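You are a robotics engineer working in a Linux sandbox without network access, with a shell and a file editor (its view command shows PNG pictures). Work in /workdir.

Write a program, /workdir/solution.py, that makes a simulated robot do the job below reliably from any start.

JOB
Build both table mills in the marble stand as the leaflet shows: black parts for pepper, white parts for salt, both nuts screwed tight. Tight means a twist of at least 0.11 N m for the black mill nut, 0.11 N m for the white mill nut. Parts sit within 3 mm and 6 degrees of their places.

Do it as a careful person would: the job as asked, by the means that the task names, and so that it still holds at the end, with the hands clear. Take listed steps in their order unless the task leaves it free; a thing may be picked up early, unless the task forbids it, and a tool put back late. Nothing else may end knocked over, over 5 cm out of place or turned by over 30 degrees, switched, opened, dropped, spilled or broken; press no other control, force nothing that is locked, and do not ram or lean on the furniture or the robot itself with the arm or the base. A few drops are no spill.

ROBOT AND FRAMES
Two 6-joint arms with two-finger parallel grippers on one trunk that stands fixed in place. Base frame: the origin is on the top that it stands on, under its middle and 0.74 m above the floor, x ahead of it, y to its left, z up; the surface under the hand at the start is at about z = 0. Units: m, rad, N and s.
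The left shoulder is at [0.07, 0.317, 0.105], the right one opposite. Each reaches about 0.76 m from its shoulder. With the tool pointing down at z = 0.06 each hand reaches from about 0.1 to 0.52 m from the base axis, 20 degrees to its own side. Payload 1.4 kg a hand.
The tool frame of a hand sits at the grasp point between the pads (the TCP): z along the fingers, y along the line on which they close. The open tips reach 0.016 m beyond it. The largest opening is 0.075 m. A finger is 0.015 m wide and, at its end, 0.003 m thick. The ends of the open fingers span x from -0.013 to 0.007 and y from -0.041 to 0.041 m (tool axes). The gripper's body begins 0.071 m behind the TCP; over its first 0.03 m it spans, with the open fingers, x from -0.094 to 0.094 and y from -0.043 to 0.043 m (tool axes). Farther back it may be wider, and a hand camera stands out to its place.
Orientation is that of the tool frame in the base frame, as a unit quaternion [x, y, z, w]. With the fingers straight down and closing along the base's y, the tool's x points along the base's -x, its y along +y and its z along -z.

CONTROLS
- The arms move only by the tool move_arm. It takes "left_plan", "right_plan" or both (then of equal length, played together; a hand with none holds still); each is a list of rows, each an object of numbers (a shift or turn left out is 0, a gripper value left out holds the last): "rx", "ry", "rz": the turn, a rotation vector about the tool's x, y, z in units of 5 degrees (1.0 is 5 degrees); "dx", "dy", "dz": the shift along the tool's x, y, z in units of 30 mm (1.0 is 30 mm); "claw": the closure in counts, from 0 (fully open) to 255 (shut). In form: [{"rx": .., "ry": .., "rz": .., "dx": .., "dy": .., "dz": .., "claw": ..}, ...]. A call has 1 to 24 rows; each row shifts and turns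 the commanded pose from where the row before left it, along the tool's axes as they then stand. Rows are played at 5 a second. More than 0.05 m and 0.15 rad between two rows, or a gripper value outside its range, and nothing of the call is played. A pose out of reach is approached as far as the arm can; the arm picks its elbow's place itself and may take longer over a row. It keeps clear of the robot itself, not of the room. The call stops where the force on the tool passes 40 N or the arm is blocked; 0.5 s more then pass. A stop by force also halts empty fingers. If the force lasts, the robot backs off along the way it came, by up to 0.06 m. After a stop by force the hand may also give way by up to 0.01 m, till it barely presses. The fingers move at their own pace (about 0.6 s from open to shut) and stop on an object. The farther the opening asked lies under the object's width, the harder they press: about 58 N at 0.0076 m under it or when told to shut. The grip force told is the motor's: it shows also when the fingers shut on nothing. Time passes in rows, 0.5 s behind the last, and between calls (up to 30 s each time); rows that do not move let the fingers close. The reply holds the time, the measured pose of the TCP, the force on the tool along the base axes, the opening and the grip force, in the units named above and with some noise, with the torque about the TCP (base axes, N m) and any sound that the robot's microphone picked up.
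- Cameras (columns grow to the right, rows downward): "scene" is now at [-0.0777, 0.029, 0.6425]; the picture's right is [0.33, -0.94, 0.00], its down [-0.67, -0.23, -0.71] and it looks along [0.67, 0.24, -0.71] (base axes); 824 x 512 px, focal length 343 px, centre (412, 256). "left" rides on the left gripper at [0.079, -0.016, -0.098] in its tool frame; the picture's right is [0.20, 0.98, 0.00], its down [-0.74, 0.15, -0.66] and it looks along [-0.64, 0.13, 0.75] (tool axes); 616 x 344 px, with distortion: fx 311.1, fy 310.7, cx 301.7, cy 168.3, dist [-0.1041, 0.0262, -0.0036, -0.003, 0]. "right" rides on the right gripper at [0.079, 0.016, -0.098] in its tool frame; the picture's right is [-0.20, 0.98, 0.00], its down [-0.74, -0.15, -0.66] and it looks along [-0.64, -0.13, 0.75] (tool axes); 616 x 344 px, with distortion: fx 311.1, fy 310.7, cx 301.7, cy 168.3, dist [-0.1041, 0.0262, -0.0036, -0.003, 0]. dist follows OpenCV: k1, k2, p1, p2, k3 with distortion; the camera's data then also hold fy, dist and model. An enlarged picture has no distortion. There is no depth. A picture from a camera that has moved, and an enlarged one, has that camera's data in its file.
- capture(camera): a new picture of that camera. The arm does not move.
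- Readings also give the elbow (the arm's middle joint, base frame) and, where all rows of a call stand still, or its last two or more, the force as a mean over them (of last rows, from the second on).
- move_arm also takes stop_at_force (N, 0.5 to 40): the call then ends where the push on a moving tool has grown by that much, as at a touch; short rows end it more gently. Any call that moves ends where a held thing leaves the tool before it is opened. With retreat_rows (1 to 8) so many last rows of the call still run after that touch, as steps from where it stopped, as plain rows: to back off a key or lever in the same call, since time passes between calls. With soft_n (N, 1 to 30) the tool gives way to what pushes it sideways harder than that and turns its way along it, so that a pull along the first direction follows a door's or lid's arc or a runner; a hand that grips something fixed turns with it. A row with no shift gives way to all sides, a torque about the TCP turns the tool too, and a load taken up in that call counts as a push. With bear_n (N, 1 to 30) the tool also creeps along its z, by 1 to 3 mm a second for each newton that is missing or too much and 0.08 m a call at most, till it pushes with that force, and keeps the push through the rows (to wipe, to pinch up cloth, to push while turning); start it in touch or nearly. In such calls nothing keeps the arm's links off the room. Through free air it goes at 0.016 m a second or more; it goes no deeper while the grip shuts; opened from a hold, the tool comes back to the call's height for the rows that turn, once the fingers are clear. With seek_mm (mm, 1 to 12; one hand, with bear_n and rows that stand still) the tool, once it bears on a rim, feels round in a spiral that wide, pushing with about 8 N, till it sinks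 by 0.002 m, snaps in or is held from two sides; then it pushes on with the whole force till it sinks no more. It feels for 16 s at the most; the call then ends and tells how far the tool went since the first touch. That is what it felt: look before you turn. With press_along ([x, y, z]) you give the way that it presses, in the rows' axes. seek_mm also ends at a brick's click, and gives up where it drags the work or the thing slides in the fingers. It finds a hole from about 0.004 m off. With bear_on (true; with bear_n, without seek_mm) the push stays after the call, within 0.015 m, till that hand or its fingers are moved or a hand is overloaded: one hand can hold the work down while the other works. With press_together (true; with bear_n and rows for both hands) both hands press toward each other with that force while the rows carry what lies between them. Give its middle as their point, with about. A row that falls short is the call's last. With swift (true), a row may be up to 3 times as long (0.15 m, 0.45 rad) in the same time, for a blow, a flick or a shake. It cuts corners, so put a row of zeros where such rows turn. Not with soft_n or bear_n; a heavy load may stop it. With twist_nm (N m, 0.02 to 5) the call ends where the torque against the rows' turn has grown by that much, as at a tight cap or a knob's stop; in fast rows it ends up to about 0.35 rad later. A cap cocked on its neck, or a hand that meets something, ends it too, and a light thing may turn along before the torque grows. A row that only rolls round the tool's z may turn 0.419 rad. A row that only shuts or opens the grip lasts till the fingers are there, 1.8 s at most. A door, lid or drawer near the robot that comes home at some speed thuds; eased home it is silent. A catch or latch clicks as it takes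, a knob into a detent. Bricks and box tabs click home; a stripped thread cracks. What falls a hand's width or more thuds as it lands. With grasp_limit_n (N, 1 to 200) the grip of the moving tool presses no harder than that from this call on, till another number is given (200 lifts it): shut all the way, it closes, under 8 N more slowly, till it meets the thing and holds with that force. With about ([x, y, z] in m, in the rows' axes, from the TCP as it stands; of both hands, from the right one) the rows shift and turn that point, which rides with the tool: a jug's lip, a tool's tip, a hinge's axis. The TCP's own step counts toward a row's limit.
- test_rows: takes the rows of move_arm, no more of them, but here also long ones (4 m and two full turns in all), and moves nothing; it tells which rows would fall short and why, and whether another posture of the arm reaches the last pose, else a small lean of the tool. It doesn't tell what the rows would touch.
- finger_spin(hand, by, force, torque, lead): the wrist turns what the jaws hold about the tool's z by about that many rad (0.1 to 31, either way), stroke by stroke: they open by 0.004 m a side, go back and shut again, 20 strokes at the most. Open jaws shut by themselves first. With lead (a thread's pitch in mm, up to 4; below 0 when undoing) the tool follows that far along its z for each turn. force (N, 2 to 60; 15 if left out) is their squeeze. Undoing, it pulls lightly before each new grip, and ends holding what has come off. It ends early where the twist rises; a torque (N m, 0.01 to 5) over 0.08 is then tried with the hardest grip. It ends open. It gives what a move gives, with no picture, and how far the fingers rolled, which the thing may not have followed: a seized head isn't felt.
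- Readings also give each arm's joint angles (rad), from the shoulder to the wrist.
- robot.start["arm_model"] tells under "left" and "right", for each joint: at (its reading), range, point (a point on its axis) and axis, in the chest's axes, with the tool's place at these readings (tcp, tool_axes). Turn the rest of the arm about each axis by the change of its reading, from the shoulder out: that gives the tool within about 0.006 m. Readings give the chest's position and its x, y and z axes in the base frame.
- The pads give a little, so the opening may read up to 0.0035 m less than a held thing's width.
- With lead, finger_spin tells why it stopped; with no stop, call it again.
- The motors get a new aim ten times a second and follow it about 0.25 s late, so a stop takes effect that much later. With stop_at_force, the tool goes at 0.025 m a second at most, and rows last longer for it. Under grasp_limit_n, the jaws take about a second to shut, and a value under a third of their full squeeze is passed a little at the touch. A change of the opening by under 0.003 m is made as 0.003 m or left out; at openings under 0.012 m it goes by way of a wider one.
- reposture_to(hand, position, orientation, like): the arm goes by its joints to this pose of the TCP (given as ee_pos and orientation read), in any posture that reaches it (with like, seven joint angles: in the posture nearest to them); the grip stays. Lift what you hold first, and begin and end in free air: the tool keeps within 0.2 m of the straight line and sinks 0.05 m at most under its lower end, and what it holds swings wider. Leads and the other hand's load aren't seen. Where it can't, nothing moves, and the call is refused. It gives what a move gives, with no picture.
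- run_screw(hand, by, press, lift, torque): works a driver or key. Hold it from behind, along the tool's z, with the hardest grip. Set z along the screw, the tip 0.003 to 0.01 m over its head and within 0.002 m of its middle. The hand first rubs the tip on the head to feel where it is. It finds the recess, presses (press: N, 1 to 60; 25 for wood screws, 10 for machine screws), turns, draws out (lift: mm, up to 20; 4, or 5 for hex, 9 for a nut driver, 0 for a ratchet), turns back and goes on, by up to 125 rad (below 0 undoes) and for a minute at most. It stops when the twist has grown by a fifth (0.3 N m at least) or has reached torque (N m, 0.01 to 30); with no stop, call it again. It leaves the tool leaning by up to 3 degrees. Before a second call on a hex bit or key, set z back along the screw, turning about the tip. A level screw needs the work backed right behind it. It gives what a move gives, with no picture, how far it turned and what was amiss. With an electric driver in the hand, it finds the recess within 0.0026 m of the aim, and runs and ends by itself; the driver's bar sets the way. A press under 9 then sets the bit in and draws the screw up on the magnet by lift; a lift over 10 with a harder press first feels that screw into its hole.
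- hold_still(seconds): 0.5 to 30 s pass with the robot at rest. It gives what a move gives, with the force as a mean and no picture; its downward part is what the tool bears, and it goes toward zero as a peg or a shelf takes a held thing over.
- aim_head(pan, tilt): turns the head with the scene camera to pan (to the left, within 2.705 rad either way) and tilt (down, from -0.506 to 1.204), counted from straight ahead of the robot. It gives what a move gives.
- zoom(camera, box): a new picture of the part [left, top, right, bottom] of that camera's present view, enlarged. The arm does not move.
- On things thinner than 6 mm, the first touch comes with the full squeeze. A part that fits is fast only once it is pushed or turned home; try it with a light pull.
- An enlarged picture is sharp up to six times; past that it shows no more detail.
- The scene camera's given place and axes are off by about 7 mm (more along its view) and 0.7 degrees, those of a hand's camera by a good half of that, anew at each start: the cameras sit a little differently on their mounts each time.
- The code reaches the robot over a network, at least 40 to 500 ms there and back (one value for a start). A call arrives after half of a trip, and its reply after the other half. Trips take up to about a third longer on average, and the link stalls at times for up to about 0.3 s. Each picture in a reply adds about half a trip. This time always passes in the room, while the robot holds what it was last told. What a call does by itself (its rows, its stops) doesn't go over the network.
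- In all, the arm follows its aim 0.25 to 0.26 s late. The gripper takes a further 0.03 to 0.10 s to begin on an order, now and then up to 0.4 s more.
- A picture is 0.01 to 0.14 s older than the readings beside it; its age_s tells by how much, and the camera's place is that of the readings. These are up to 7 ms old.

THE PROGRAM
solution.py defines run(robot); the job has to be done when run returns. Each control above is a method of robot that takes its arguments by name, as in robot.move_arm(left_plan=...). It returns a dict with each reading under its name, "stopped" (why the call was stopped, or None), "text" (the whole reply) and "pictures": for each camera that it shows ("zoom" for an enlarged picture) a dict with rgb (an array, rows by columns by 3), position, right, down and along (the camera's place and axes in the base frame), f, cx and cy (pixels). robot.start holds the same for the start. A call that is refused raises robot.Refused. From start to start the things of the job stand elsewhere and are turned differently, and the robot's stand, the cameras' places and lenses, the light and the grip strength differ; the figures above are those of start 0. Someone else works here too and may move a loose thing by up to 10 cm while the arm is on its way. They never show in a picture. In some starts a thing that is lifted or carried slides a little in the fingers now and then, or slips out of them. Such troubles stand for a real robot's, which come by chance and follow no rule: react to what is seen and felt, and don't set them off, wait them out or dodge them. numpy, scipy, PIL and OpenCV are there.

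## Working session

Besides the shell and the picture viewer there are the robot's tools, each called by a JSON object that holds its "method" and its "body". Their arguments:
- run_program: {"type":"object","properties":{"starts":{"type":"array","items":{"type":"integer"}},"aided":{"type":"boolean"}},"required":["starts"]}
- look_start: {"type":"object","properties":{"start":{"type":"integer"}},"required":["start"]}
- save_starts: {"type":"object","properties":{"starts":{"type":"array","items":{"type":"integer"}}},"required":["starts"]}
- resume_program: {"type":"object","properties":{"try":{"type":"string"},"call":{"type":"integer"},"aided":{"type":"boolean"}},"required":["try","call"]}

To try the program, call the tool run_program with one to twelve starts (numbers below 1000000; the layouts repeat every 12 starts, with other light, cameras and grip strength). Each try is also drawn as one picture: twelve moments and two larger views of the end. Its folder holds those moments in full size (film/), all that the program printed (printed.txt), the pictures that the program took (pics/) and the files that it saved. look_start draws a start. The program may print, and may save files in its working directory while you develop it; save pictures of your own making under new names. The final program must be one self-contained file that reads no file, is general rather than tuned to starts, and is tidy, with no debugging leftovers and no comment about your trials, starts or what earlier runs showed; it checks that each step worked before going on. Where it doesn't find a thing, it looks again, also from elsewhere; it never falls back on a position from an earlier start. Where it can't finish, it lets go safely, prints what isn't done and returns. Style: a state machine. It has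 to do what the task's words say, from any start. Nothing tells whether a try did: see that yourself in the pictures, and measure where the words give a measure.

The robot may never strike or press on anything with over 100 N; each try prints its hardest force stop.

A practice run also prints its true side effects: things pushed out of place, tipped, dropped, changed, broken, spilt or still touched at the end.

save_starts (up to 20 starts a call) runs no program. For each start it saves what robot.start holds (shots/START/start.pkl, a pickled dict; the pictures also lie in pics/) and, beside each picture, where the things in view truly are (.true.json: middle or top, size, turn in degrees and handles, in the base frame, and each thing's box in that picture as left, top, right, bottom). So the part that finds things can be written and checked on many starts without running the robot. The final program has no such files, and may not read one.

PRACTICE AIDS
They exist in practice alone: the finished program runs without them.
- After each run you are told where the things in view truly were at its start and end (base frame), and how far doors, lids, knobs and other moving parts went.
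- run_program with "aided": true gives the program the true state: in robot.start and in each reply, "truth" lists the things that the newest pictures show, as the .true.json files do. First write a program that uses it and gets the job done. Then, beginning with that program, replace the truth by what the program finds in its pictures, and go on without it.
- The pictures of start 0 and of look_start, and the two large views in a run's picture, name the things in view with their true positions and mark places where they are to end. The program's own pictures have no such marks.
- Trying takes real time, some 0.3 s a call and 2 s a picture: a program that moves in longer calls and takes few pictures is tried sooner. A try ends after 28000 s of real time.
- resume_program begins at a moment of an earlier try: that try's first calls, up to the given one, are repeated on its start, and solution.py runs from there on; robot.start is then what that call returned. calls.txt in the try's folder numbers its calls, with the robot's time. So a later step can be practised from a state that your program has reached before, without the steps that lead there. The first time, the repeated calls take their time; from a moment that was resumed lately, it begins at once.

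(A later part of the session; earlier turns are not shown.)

View /tmp/a.png

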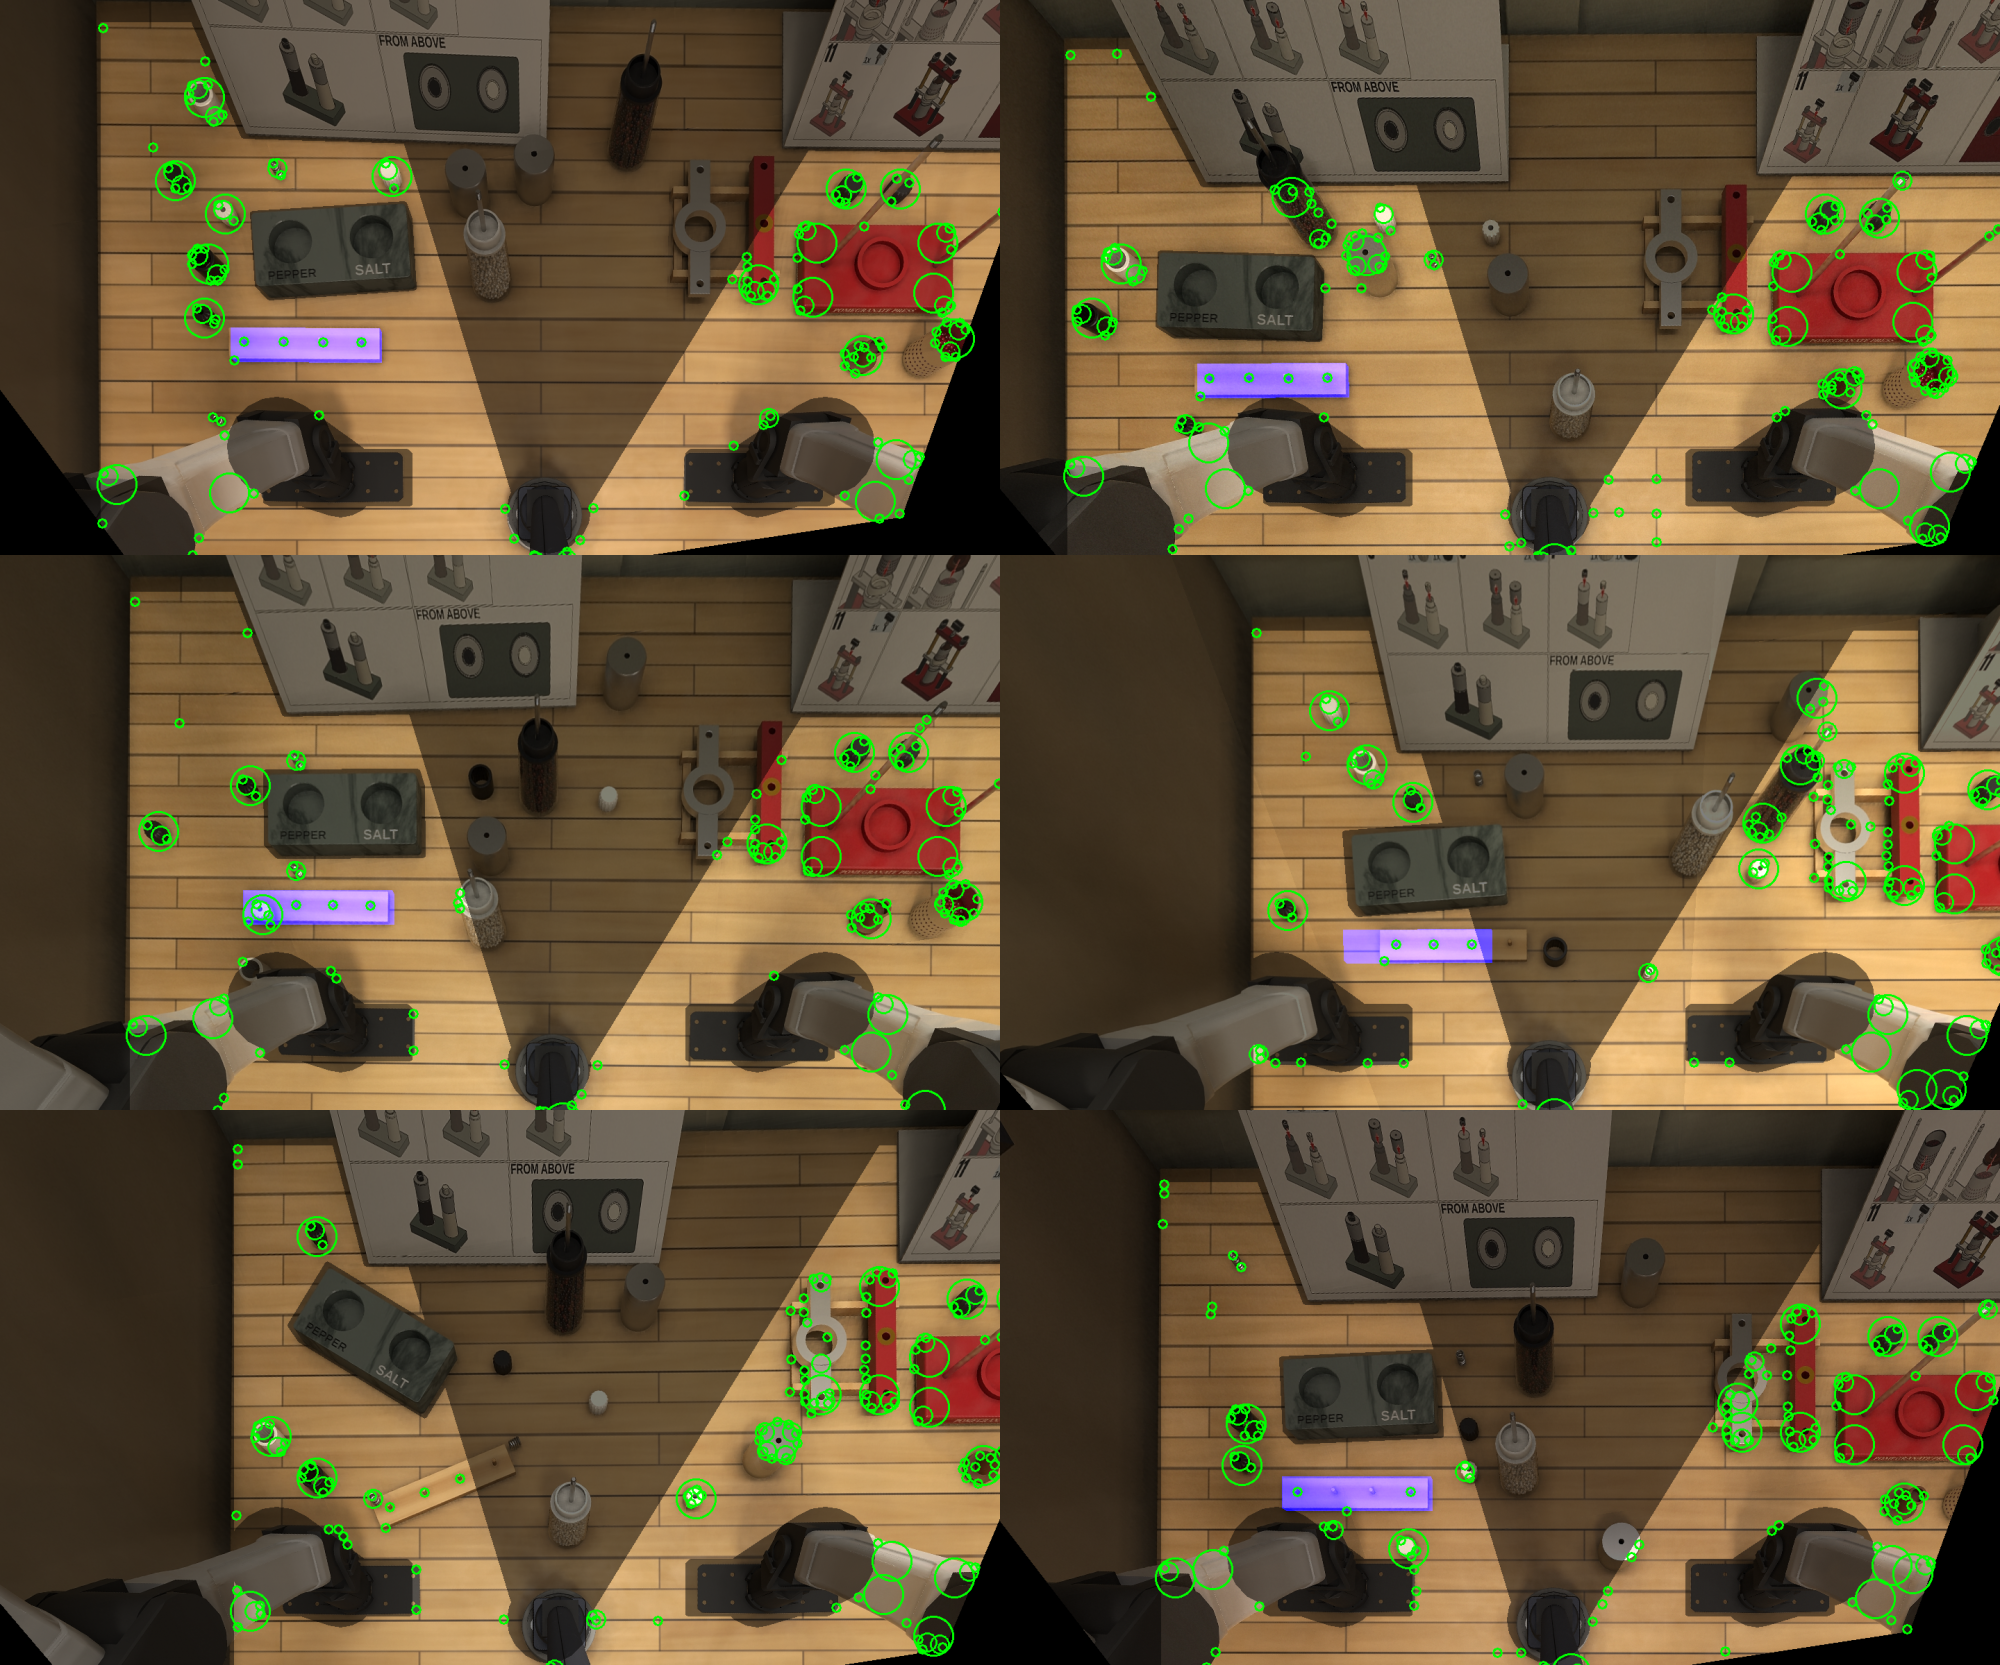

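```bash
cd /workdir; ls dev; wc -l dev/p*_*.py; cat dev/p1_base.py
```

```text
__pycache__
build.sh
emu.py
exp_aided1.py
geo.py
gr.py
kin0.py
lay.py
lib0.py
mill.py
mont.py
ov.py
p1_base.py
p2_vision.py
p3_arm.py
p4_world.py
p5_survey.py
rec.py
show.py
t1.py
t2.py
t3.py
t4.py
t5.py
t6.py
t7.py
t8.py
vt.py
  109 dev/p1_base.py
  386 dev/p2_vision.py
  234 dev/p3_arm.py
  100 dev/p4_world.py
  219 dev/p5_survey.py
 1048 total
"""Builds a pepper mill and a salt mill in their marble stand.

The left hand assembles. The right hand fetches what the left cannot reach and lends its camera
for a view from the side. Lengths are in m and angles in rad, unless a name or a note says mm.
"""
import itertools

import cv2
import numpy as np
from scipy import ndimage
from scipy.spatial import ConvexHull
from scipy.spatial.transform import Rotation

MM = 0.001
UP = np.array([0.0, 0.0, 1.0])


class Trouble(Exception):
    """A step did not work; the state machine decides what is tried next."""


# ---------------------------------------------------------------------------------- geometry

def vec(*values):
    return np.array(values, float)


def norm(v):
    return np.linalg.norm(v, axis=-1)


def unit(v):
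    return v / np.maximum(norm(v), 1e-12)[..., None]


def wrap(angle):
    return (angle + np.pi) % (2 * np.pi) - np.pi


def level(angle):
    """The level direction with this bearing."""
    return vec(np.cos(angle), np.sin(angle), 0.0)


def bearing(v):
    return np.arctan2(v[..., 1], v[..., 0])


def at_height(point, z):
    return vec(point[0], point[1], z)


def rot(rotvec):
    return Rotation.from_rotvec(rotvec).as_matrix()


def rotvec_of(matrix):
    return Rotation.from_matrix(matrix).as_rotvec()


def angle_between(a, b):
    return np.arctan2(norm(np.cross(a, b)), np.sum(a * b, axis=-1))


def turn_onto(a, b):
    """The shortest turn that takes direction a to direction b, as a rotation vector."""
    axis = np.cross(a, b)
    if norm(axis) < 1e-9:
        axis = np.cross(a, vec(0.6, 0.8, 0.0))
    return unit(axis) * angle_between(a, b)


class Pose:
    """A place p and axes R (as columns)."""

    def __init__(self, p, R=None):
        self.p = np.array(p, float)
        self.R = np.eye(3) if R is None else np.array(R, float)

    @staticmethod
    def along(p, axis):
        return Pose(p, rot(turn_onto(UP, axis)))

    @property
    def axis(self):
        return self.R[:, 2]

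    def point(self, local):
        return np.asarray(local) @ self.R.T + self.p

    def local(self, points):
        return (np.asarray(points) - self.p) @ self.R

    def on_axis(self, height):
        return self.p + self.axis * height

    def __mul__(self, other):
        return Pose(self.point(other.p), self.R @ other.R)

    def inverse(self):
        return Pose(-self.p @ self.R, self.R.T)

    def shifted(self, shift):
        return Pose(self.p + shift, self.R)

    def turned(self, rotvec, about):
        R = rot(rotvec)
        return Pose(about + R @ (self.p - about), R @ self.R)
```

```bash
cd /workdir; cat dev/p2_vision.py
```

```text
# ---------------------------------------------------------------------------------- pictures

class View:
    """An undistorted picture with its camera."""

    BINS = 8
    CHANNELS = np.float32([[0.33, 0.34, 0.33], [0.7, 0.0, -0.7], [-0.4, 0.8, -0.4]])

    def __init__(self, picture):
        self.rgb = np.asarray(picture["rgb"], np.float32)
        self.size = vec(self.rgb.shape[1], self.rgb.shape[0])
        self.eye = np.array(picture["position"], float)
        self.axes = np.array([picture[k] for k in ("right", "down", "along")], float)
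        self.f = float(picture["f"])
        self.centre = vec(picture["cx"], picture["cy"]) - 0.5
        self._cache = {}

    def project(self, points):
        c = (np.asarray(points) - self.eye) @ self.axes.T
        return self.centre + self.f * c[..., :2] / np.maximum(c[..., 2:], 1e-3)

    def depth(self, points):
        return (np.asarray(points) - self.eye) @ self.axes[2]

    def ray(self, pixels):
        xy = (np.asarray(pixels) - self.centre) / self.f
        return xy @ self.axes[:2] + self.axes[2]

    def on_plane(self, pixels, z=0.0):
        ray = self.ray(pixels)
        return self.eye + ray * (z - self.eye[2]) / np.minimum(ray[..., 2:], -1e-3)

    def holds(self, pixels, border=3):
        return np.all((pixels > border) & (pixels < self.size - 1 - border), axis=-1)

    @staticmethod
    def sample(image, pixels):
        """The image's values at pixels of any array shape."""
        flat = np.asarray(pixels, np.float32).reshape(-1, 2)
        grid = np.zeros((len(flat) // 1024 + 1, 1024, 2), np.float32)
        grid.reshape(-1, 2)[:len(flat)] = flat
        values = cv2.remap(image, grid, None, cv2.INTER_LINEAR, borderMode=cv2.BORDER_REPLICATE)
        return values.reshape((-1,) + image.shape[2:])[:len(flat)].reshape(pixels.shape[:-1] + image.shape[2:])

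    def slopes(self, blur):
        """Slopes of brightness and colour along columns and rows, in units of the picture's grain."""
        if ("slopes", blur) not in self._cache:
            smooth = cv2.GaussianBlur(self.rgb @ self.CHANNELS.T, (0, 0), blur)
            gx = cv2.Sobel(smooth, cv2.CV_32F, 1, 0, ksize=1) / 2
            gy = cv2.Sobel(smooth, cv2.CV_32F, 0, 1, ksize=1) / 2
            grain = np.percentile(np.abs(gx[::3, ::3]), 40, axis=(0, 1)) * 1.9
            scale = np.maximum(grain, 0.3 / blur).astype(np.float32)
            self._cache["slopes", blur] = gx / scale, gy / scale
        return self._cache["slopes", blur]

    @staticmethod
    def edge_worth(across, along):
        """0 to 1: how surely slopes across and along a line mean an edge on that line."""
        strength = np.maximum(norm(across) - 0.8 * norm(along), 0.0)
        return strength ** 2 / (strength ** 2 + 9.0)

    def edge_maps(self):
        """For each direction of the normal, a half-size map of the edges' worth."""
        if "maps" not in self._cache:
            gx, gy = (g[::2, ::2] for g in self.slopes(1.6))
            angles = np.arange(self.BINS) * np.pi / self.BINS
            worth = [self.edge_worth(gx * c + gy * s, gy * c - gx * s).astype(np.float32)
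                     for c, s in zip(np.cos(angles), np.sin(angles))]
            self._cache["maps"] = [cv2.GaussianBlur(w, (0, 0), 0.7) for w in worth]
        return self._cache["maps"]

    def edge_profiles(self, pixels, normals, offsets, blur):
        """The worth of an edge at each offset along each normal."""
        tangents = normals[:, ::-1] * (-1, 1)
        spots = (pixels[:, None, None] + normals[:, None, None] * offsets[None, :, None, None]
                 + tangents[:, None, None] * vec(-2.5, 0.0, 2.5)[None, None, :, None])
        gx, gy = (self.sample(g, spots).mean(axis=2) for g in self.slopes(blur))
        nx, ny = normals[:, :1, None], normals[:, 1:, None]
        across, along = gx * nx + gy * ny, gy * nx - gx * ny
        return self.edge_worth(across, along), norm(across)


# ---------------------------------------------------------------------------------- shapes

def circle(x, y, z, radius):
    return [(x + radius * np.cos(t), y + radius * np.sin(t), z) for t in np.linspace(0, 2 * np.pi, 41)]


class Turned:
    """A solid of revolution about its z. Its outlines are lists of (radius, height) in mm.

    `walls` give a silhouette, `rims` show as circles; each ends with a weight. `section` is a
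    list of polygons of the solid, for what it hides. `drums` (radius, bottom, top) enclose it.
    """

    CELL = 0.25 * MM

    def __init__(self, section, walls, rims, drums=None):
        self.section, self.walls, self.rims = section, walls, rims
        self.radius, self.height = np.vstack(section).max(axis=0) * MM
        self.drums = drums or [(self.radius / MM, 0, self.height / MM)]
        self.corners = np.array([point for r, *ends in self.drums for z in ends for point in circle(0, 0, z, r)[::2]]) * MM
        solid = np.zeros((int(self.height / self.CELL) + 4, int(self.radius / self.CELL) + 4), np.uint8)
        for polygon in section:
            cv2.fillPoly(solid, [np.round(np.array(polygon) * MM / self.CELL + (0, 1)).astype(np.int32)], 1)
        self.solid = cv2.erode(solid, np.ones((5, 5), np.uint8)) > 0

    def topped(self, other, lift):
        """This solid with another one on its axis, `lift` higher."""
        dz = lift / MM
        return Turned(self.section + [[(r, z + dz) for r, z in polygon] for polygon in other.section],
                      self.walls + [(r0, z0 + dz, r1, z1 + dz, w) for r0, z0, r1, z1, w in other.walls],
                      self.rims + [(r, z + dz, w) for r, z, w in other.rims],
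                      self.drums + [(r, z0 + dz, z1 + dz) for r, z0, z1 in other.drums])

    def gap(self, pose, points):
        """How far the points lie outside."""
        local = pose.local(points)
        r, z0, z1 = np.transpose(self.drums) * MM
        out, z = norm(local[..., None, :2]) - r, local[..., 2:]
        over = np.maximum(z0 - z, z - z1)
        return (np.hypot(np.maximum(out, 0), np.maximum(over, 0)) + np.minimum(np.maximum(out, over), 0)).min(axis=-1)

    def hides(self, pose, points, eye):
        """Which of the points this solid hides from the eye."""
        start = pose.local(points)
        ray = unit(pose.local(eye) - start)
        middle, reach = vec(0, 0, self.height / 2), np.hypot(self.radius, self.height / 2)
        nearest = np.sum((middle - start) * ray, axis=1)
        steps = np.maximum(nearest[:, None] + np.arange(-reach, reach, 0.8 * MM), 0.0)
        spots = start[:, None] + ray[:, None] * steps[..., None]
        column = np.minimum(np.hypot(spots[..., 0], spots[..., 1]) / self.CELL, self.solid.shape[1] - 1)
        row = np.clip(spots[..., 2] / self.CELL + 1.5, 0, self.solid.shape[0] - 1)
        return self.solid[row.astype(int), column.astype(int)].any(axis=1)

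    def edges(self, pose, eye, spacing):
        """Points on the edges that the eye sees, with their directions, weights and line numbers."""
        seen_from = pose.local(eye)
        distance, facing = np.hypot(*seen_from[:2]) + 1e-9, bearing(seen_from)
        lines = []
        for number, (r, z, weight) in enumerate(self.rims):
            t = np.linspace(0, 2 * np.pi, max(12, int(2 * np.pi * r * MM / spacing)), endpoint=False)
            c, s = np.cos(t), np.sin(t)
            lines.append((np.c_[r * c, r * s, z + 0 * t] * MM, np.c_[-s, c, 0 * t], weight, number))
        for number, (r0, z0, r1, z1, weight) in enumerate(self.walls, len(self.rims)):
            cosine = (r0 * MM + (r1 - r0) / (z1 - z0) * (seen_from[2] - z0 * MM)) / distance
            if abs(cosine) < 1:
                count = max(2, int(abs(z1 - z0) * MM / spacing))
                t = (np.arange(count)[:, None] + 0.5) / count
                for side in (-1, 1):
                    out = level(facing + side * np.arccos(cosine))
                    a, b = (out * r0 + UP * z0) * MM, (out * r1 + UP * z1) * MM
                    lines.append((a + (b - a) * t, unit(b - a) + 0 * t, weight, number))
        return visible_edges(self, pose, eye, lines)


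def visible_edges(shape, pose, eye, lines):
    points = pose.point(np.vstack([line[0] for line in lines]))
    tangents = np.vstack([line[1] for line in lines]) @ pose.R.T
    weights, numbers = (np.concatenate([np.full(len(line[0]), line[k]) for line in lines]) for k in (2, 3))
    shown = ~shape.hides(pose, points, eye)
    return points[shown], tangents[shown], weights[shown], numbers[shown]


class Block:
    """A convex solid, given by its corners, with `lines` (corners, weight) that show as edges; all in mm."""

    def __init__(self, corners, lines=()):
        self.corners = np.array(corners, float) * MM
        self.lines = [(np.array(line, float) * MM, weight) for line, weight in lines]
        self.planes = np.unique(ConvexHull(self.corners).equations.round(6), axis=0)
        self.radius, self.height = norm(self.corners[:, :2]).max(), self.corners[:, 2].max()

    @staticmethod
    def slab(length, width, height, lines=()):
        ring = [(x * length / 2, y * width / 2) for x, y in ((-1, -1), (1, -1), (1, 1), (-1, 1), (-1, -1))]
        top, foot = ([(x, y, z) for x, y in ring] for z in (height, 0))
        return Block(top + foot, [(top, 1.0), (foot, 0.3), *lines])

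    def gap(self, pose, points):
        """How far the points lie outside, at the least."""
        return (pose.local(points) @ self.planes[:, :3].T + self.planes[:, 3]).max(axis=-1)

    def hides(self, pose, points, eye):
        start = pose.local(points)
        outside = start @ self.planes[:, :3].T + self.planes[:, 3] + 0.2 * MM
        closing = (pose.local(eye) - start) @ self.planes[:, :3].T
        crossing = -outside / np.where(np.abs(closing) < 1e-12, 1e-12, closing)
        enters = np.where(closing < 0, crossing, 0.0).max(axis=1)
        leaves = np.where(closing >= 0, crossing, 1.0).min(axis=1)
        return enters < leaves

    def edges(self, pose, eye, spacing):
        lines = []
        for number, (corners, weight) in enumerate(self.lines):
            for a, b in zip(corners, corners[1:]):
                count = max(1, int(norm(b - a) / spacing))
                t = (np.arange(count)[:, None] + 0.5) / count
                lines.append((a + (b - a) * t, unit(b - a) + 0 * t, weight, number))
        return visible_edges(self, pose, eye, lines)


class Balls:
    """Balls that may stand in the way of a look."""

    def __init__(self, centres, radii):
        self.centres, self.radii = centres, radii

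    def hides(self, pose, points, eye):
        start = pose.local(points)
        ray = pose.local(eye) - start
        toward = self.centres - start[:, None]
        share = np.clip(np.sum(toward * ray[:, None], axis=-1) / np.sum(ray * ray, axis=-1)[:, None], 0, 1)
        return (norm(toward - share[..., None] * ray[:, None]) < self.radii).any(axis=1)


def fingertips(opening):
    """The outlines of both fingertips as the hand's own camera sees them, in the tool's frame."""
    back = [(6, 2.9, 15.5), (6.6, 3.8, 9.6), (7.2, 4.5, 2.6), (8, 5.1, -5.4), (8, 8.4, -17.4)]
    pad = [(5.4, 0.15, 15), (-4.5, 0.15, 15), (-13.3, 0.15, 4.6), (-26, 0.15, -11.4)]
    lines = [([(x, side * (opening / MM / 2 + y), z) for x, y, z in line], 1.0)
             for side in (-1, 1) for line in (back, pad)]
    return Block([(x, y, z) for x in (-95, 12) for y in (-45, 45) for z in (-85, -60)] + [(-95, 0, -59)], lines)


def finger(side):
    """One finger as two blocks, in the tool's frame but with its pad on y = 0."""
    pieces = ([(-6, 16.5, 3), (6.5, 16.5, 3), (8.5, -18, 9), (-38, -18, 7)],
              [(8.5, -18, 9), (-38, -18, 7), (9, -45, 30), (-95, -50, 20), (9, -70, 30), (-95, -70, 20)])
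    return [Block([(x, side * y, z) for x, z, thickness in piece for y in (0, thickness)]) for piece in pieces]


FINGERS = {side: finger(side) for side in (-1, 1)}

# The stand's wells lie along its x; its labels lie toward -y.
WELLS = [vec(x, 0.008, 0.012) for x in (-0.055, 0.055)]
LABELS = [vec(x, -0.037, 0.026) for x in (-0.055, 0.055)]
STAND = Block.slab(210, 100, 26, [(circle(x, 8, 26, 29.3), 1.5) for x in (-55, 55)])
PEGS = [vec(x, 0.0, 0.009) for x in (-0.081, -0.027, 0.027, 0.081)]
BOARD = Block.slab(210, 44, 9)
PEG = Block.slab(5, 5, 11)
SHAPES = {
    "jar": Turned(
        [[(0, 0), (25, 0), (28, 4), (25.7, 88), (25.5, 90), (20.8, 90), (20.8, 100), (19.8, 102), (17.7, 102),
          (17.5, 96), (3, 96), (3, 146.5), (1.8, 148), (0, 148)]],
        [(27.6, 6, 25.4, 84, 0.3), (20.8, 91, 20.7, 100, 1), (3, 97, 3, 139, 1), (2.9, 140, 2.9, 146.3, 2)],
        [(25.5, 90, 1), (25.6, 87.8, 0.4), (19.8, 102, 0.7), (17.7, 102, 0.7), (20.8, 90, 0.3), (17.5, 96, 0.3),
         (27, 1, 0.3), (1.9, 148, 1)],
        [(28, 0, 90), (21, 90, 102), (3, 102, 148)]),
    "spring": Turned(
        [[(5.0, 0), (6.5, 0), (6.5, 16), (5.0, 16)]],
        [(6.25, 0, 6.25, 16, 1)],
        [(6.2, 0.6, 1), (6.25, 15.6, 1), (4.8, 15.8, 0.7)]),
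    "ring": Turned(
        [[(13, 0), (16.3, 0), (17, 23), (16.3, 24), (13, 24)]],
        [(16.75, 1, 16.9, 23, 1)],
        [(16.6, 0.4, 1), (16.9, 23.4, 1), (13, 24, 1)]),
    "cone": Turned(
        [[(3.6, 0), (8, 0), (11.5, 10), (11.5, 19), (9, 20), (3.6, 20)]],
        [(8.4, 0.5, 11.5, 10, 1), (11.5, 10, 11.5, 18.5, 1)],
        [(8.1, 0, 1), (11.5, 10, 0.3), (11.4, 19, 0.7), (3.55, 20, 1.5)]),
    "crown": Turned(
        [[(22, 0), (25.7, 0), (27, 48), (25.6, 50), (3.7, 50), (3.7, 44), (22, 44)]],
        [(25.7, 1, 27, 47, 1)],
        [(25.5, 0.3, 0.5), (25.7, 50, 1), (26.9, 48, 0.3), (3.7, 50, 3)]),
    "nut": Turned(
        [[(0, 12), (3.2, 12), (3.2, 0), (12.3, 0), (13, 1), (13, 14.5), (11, 17), (0, 17)]],
        [(13.05, 1, 13.05, 14.5, 1)],
        [(12.6, 0.4, 1), (13.05, 14.5, 0.3), (11.05, 17, 1), (3.2, 0, 1.5)]),
}
SEATS = {"spring": 0.096, "ring": 0.096, "cone": 0.112, "crown": 0.090, "nut": 0.140}


# ---------------------------------------------------------------------------------- fitting

class Fit:
    """Lays a shape's edges onto those of a picture, starting from a guessed pose.

    `spread` (m) and `tilt` (rad) tell how far off the guess may be; `depth` does so along the line
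    of sight. `screens` are (shape, pose) pairs that may stand in front; they keep their place
    beside the shape. `span` limits the edges that count to these heights of the shape.
    """

    def __init__(self, view, shape, guess, spread, tilt=0.05, depth=None, screens=(), span=None):
        self.view, self.shape, self.guess, self.screens, self.span = view, shape, guess, screens, span
        self.pivot_height = np.mean(span) if span else max(shape.height, 0) / 2
        self.pivot = guess.on_axis(self.pivot_height)
        self.spread, self.pose, self.score, self.share, self.lines = spread, guess, 0.0, 0.0, {}
        sight = unit(self.pivot - view.eye)
        self.scale = view.f / max(view.depth(self.pivot), 0.02)
        self.prior = np.zeros((6, 6))
        self.prior[:3, :3] = ((np.eye(3) - np.outer(sight, sight)) / spread ** 2
                              + np.outer(sight, sight) / (depth or spread) ** 2)
        self.prior[3:, 3:] = np.eye(3) / np.square(tilt)

    def edges(self, pose):
        spacing = np.clip(self.shape.radius * self.scale / 14, 2, 7) / self.scale
        points, tangents, weights, numbers = self.shape.edges(pose, self.view.eye, spacing)
        keep = np.ones(len(points), bool)
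        if self.span:
            heights = pose.local(points)[:, 2]
            keep &= (heights >= self.span[0]) & (heights <= self.span[1])
        shift = pose.on_axis(self.pivot_height) - self.pivot
        for shape, place in self.screens:
            keep &= ~shape.hides(place.shifted(shift), points, self.view.eye)
        return points[keep], tangents[keep], weights[keep], numbers[keep]

    def in_picture(self, points, tangents):
        pixels = self.view.project(points)
        run = unit(self.view.project(points + tangents * 1e-4) - pixels)
        return pixels, run[:, ::-1] * (1, -1)

    def starts(self, count):
        """The likeliest shifts of the guess across the line of sight."""
        points, tangents, weights, _ = self.edges(self.guess)
        reach = int(np.clip(2.5 * self.spread * self.scale / 2, 2, 130))
        pixels, normals = self.in_picture(points, tangents)
        bins = np.round(bearing(normals) / np.pi * View.BINS).astype(int) % View.BINS
        maps = [np.pad(m, 2 * reach + 1, constant_values=0.12) for m in self.view.edge_maps()]
        total = np.zeros((2 * reach + 1,) * 2, np.float32)
        near = self.view.holds(pixels, -2 * reach + 2)
        for (x, y), k, weight in zip(np.round(pixels[near] / 2).astype(int) + reach + 1, bins[near], weights[near]):
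            total += np.float32(weight) * maps[k][y:y + 2 * reach + 1, x:x + 2 * reach + 1]
        steps = np.arange(-reach, reach + 1) * 2 / self.scale
        total = total / max(weights[near].sum(), 1e-6) - 0.006 * (steps[:, None] ** 2 + steps ** 2) / self.spread ** 2
        rows, columns = np.nonzero(total == ndimage.maximum_filter(total, 5))
        best = np.argsort(-total[rows, columns])[:count]
        return [self.guess.shifted(steps[columns[i]] * self.view.axes[0] + steps[rows[i]] * self.view.axes[1])
                for i in best]

    def error(self, pose):
        return np.r_[pose.on_axis(self.pivot_height) - self.pivot, rotvec_of(pose.R @ self.guess.R.T)]

    def refine(self, pose, slacks=(5, 4, 3, 2.2, 1.6, 1.2, 1.0, 1.0)):
        """Draws the edges, round by round, to the picture's edges within a shrinking slack (px)."""
        for round_number, slack in enumerate(slacks):
            if round_number % 3 == 0:
                points, tangents, weights, _ = self.edges(pose)
                local, runs = pose.local(points), tangents @ pose.R
            points = pose.point(local)
            pixels, normals = self.in_picture(points, runs @ pose.R.T)
            offsets = np.linspace(-2.5, 2.5, 21) * slack
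            worth, strength = self.view.edge_profiles(pixels, normals, offsets, 1.6 if slack > 2 else 1.1)
            crest = (strength / (ndimage.maximum_filter1d(strength, int(8 / slack) * 2 + 1, axis=1) + 1e-6)) ** 6
            belief = worth * crest * np.exp(-0.5 * (offsets / slack) ** 2)
            mass = belief.sum(axis=1) + 1e-9
            misses = belief @ offsets / mass
            trust = belief.max(axis=1)
            trust = weights * self.view.holds(pixels) * trust / (trust + 0.15) / (6 * (slack ** 2 + 0.5))
            pivot = pose.on_axis(self.pivot_height)
            pull = (self.view.f * normals @ self.view.axes[:2]
                    - np.sum(normals * (pixels - self.view.centre), axis=1)[:, None] * self.view.axes[2])
            pull /= self.view.depth(points)[:, None]
            J = np.c_[pull, np.cross(points - pivot, pull)]
            step = np.linalg.solve(J.T @ (J * trust[:, None]) + self.prior,
                                   1.3 * J.T @ (trust * misses) - self.prior @ self.error(pose))
            pose = pose.turned(step[3:], pivot).shifted(step[:3])
        return pose

    def rate(self, pose):
        """The share of the edges that the picture bears out, the share in view, and the former by line."""
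        points, tangents, weights, numbers = self.edges(pose)
        pixels, normals = self.in_picture(points, tangents)
        shown = self.view.holds(pixels)
        if shown.sum() < 8:
            return 0.0, 0.0, {}
        worth, strength = self.view.edge_profiles(pixels, normals, np.arange(-4.0, 5.0), 1.1)
        worth = worth[:, 3:6].max(axis=1) * (strength[:, 3:6].max(axis=1) / (strength.max(axis=1) + 1e-6)) ** 2
        lines = {n: worth[shown & (numbers == n)].mean() for n in np.unique(numbers[shown])}
        return np.average(worth[shown], weights=weights[shown]), weights[shown].sum() / weights.sum(), lines

    def run(self, tries=3):
        """Searches and refines; with no tries, only refines the guess."""
        if len(self.edges(self.guess)[0]) < 8:
            return self
        best = -np.inf
        for start in self.starts(tries) if tries else [self.guess]:
            pose = self.refine(start)
            score, share, lines = self.rate(pose)
            error = self.error(pose)
            merit = score * share ** 0.3 - 0.004 * error @ self.prior @ error
            if merit > best:
                best, self.pose, self.score, self.share, self.lines = merit, pose, score, share, lines
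        return self
```

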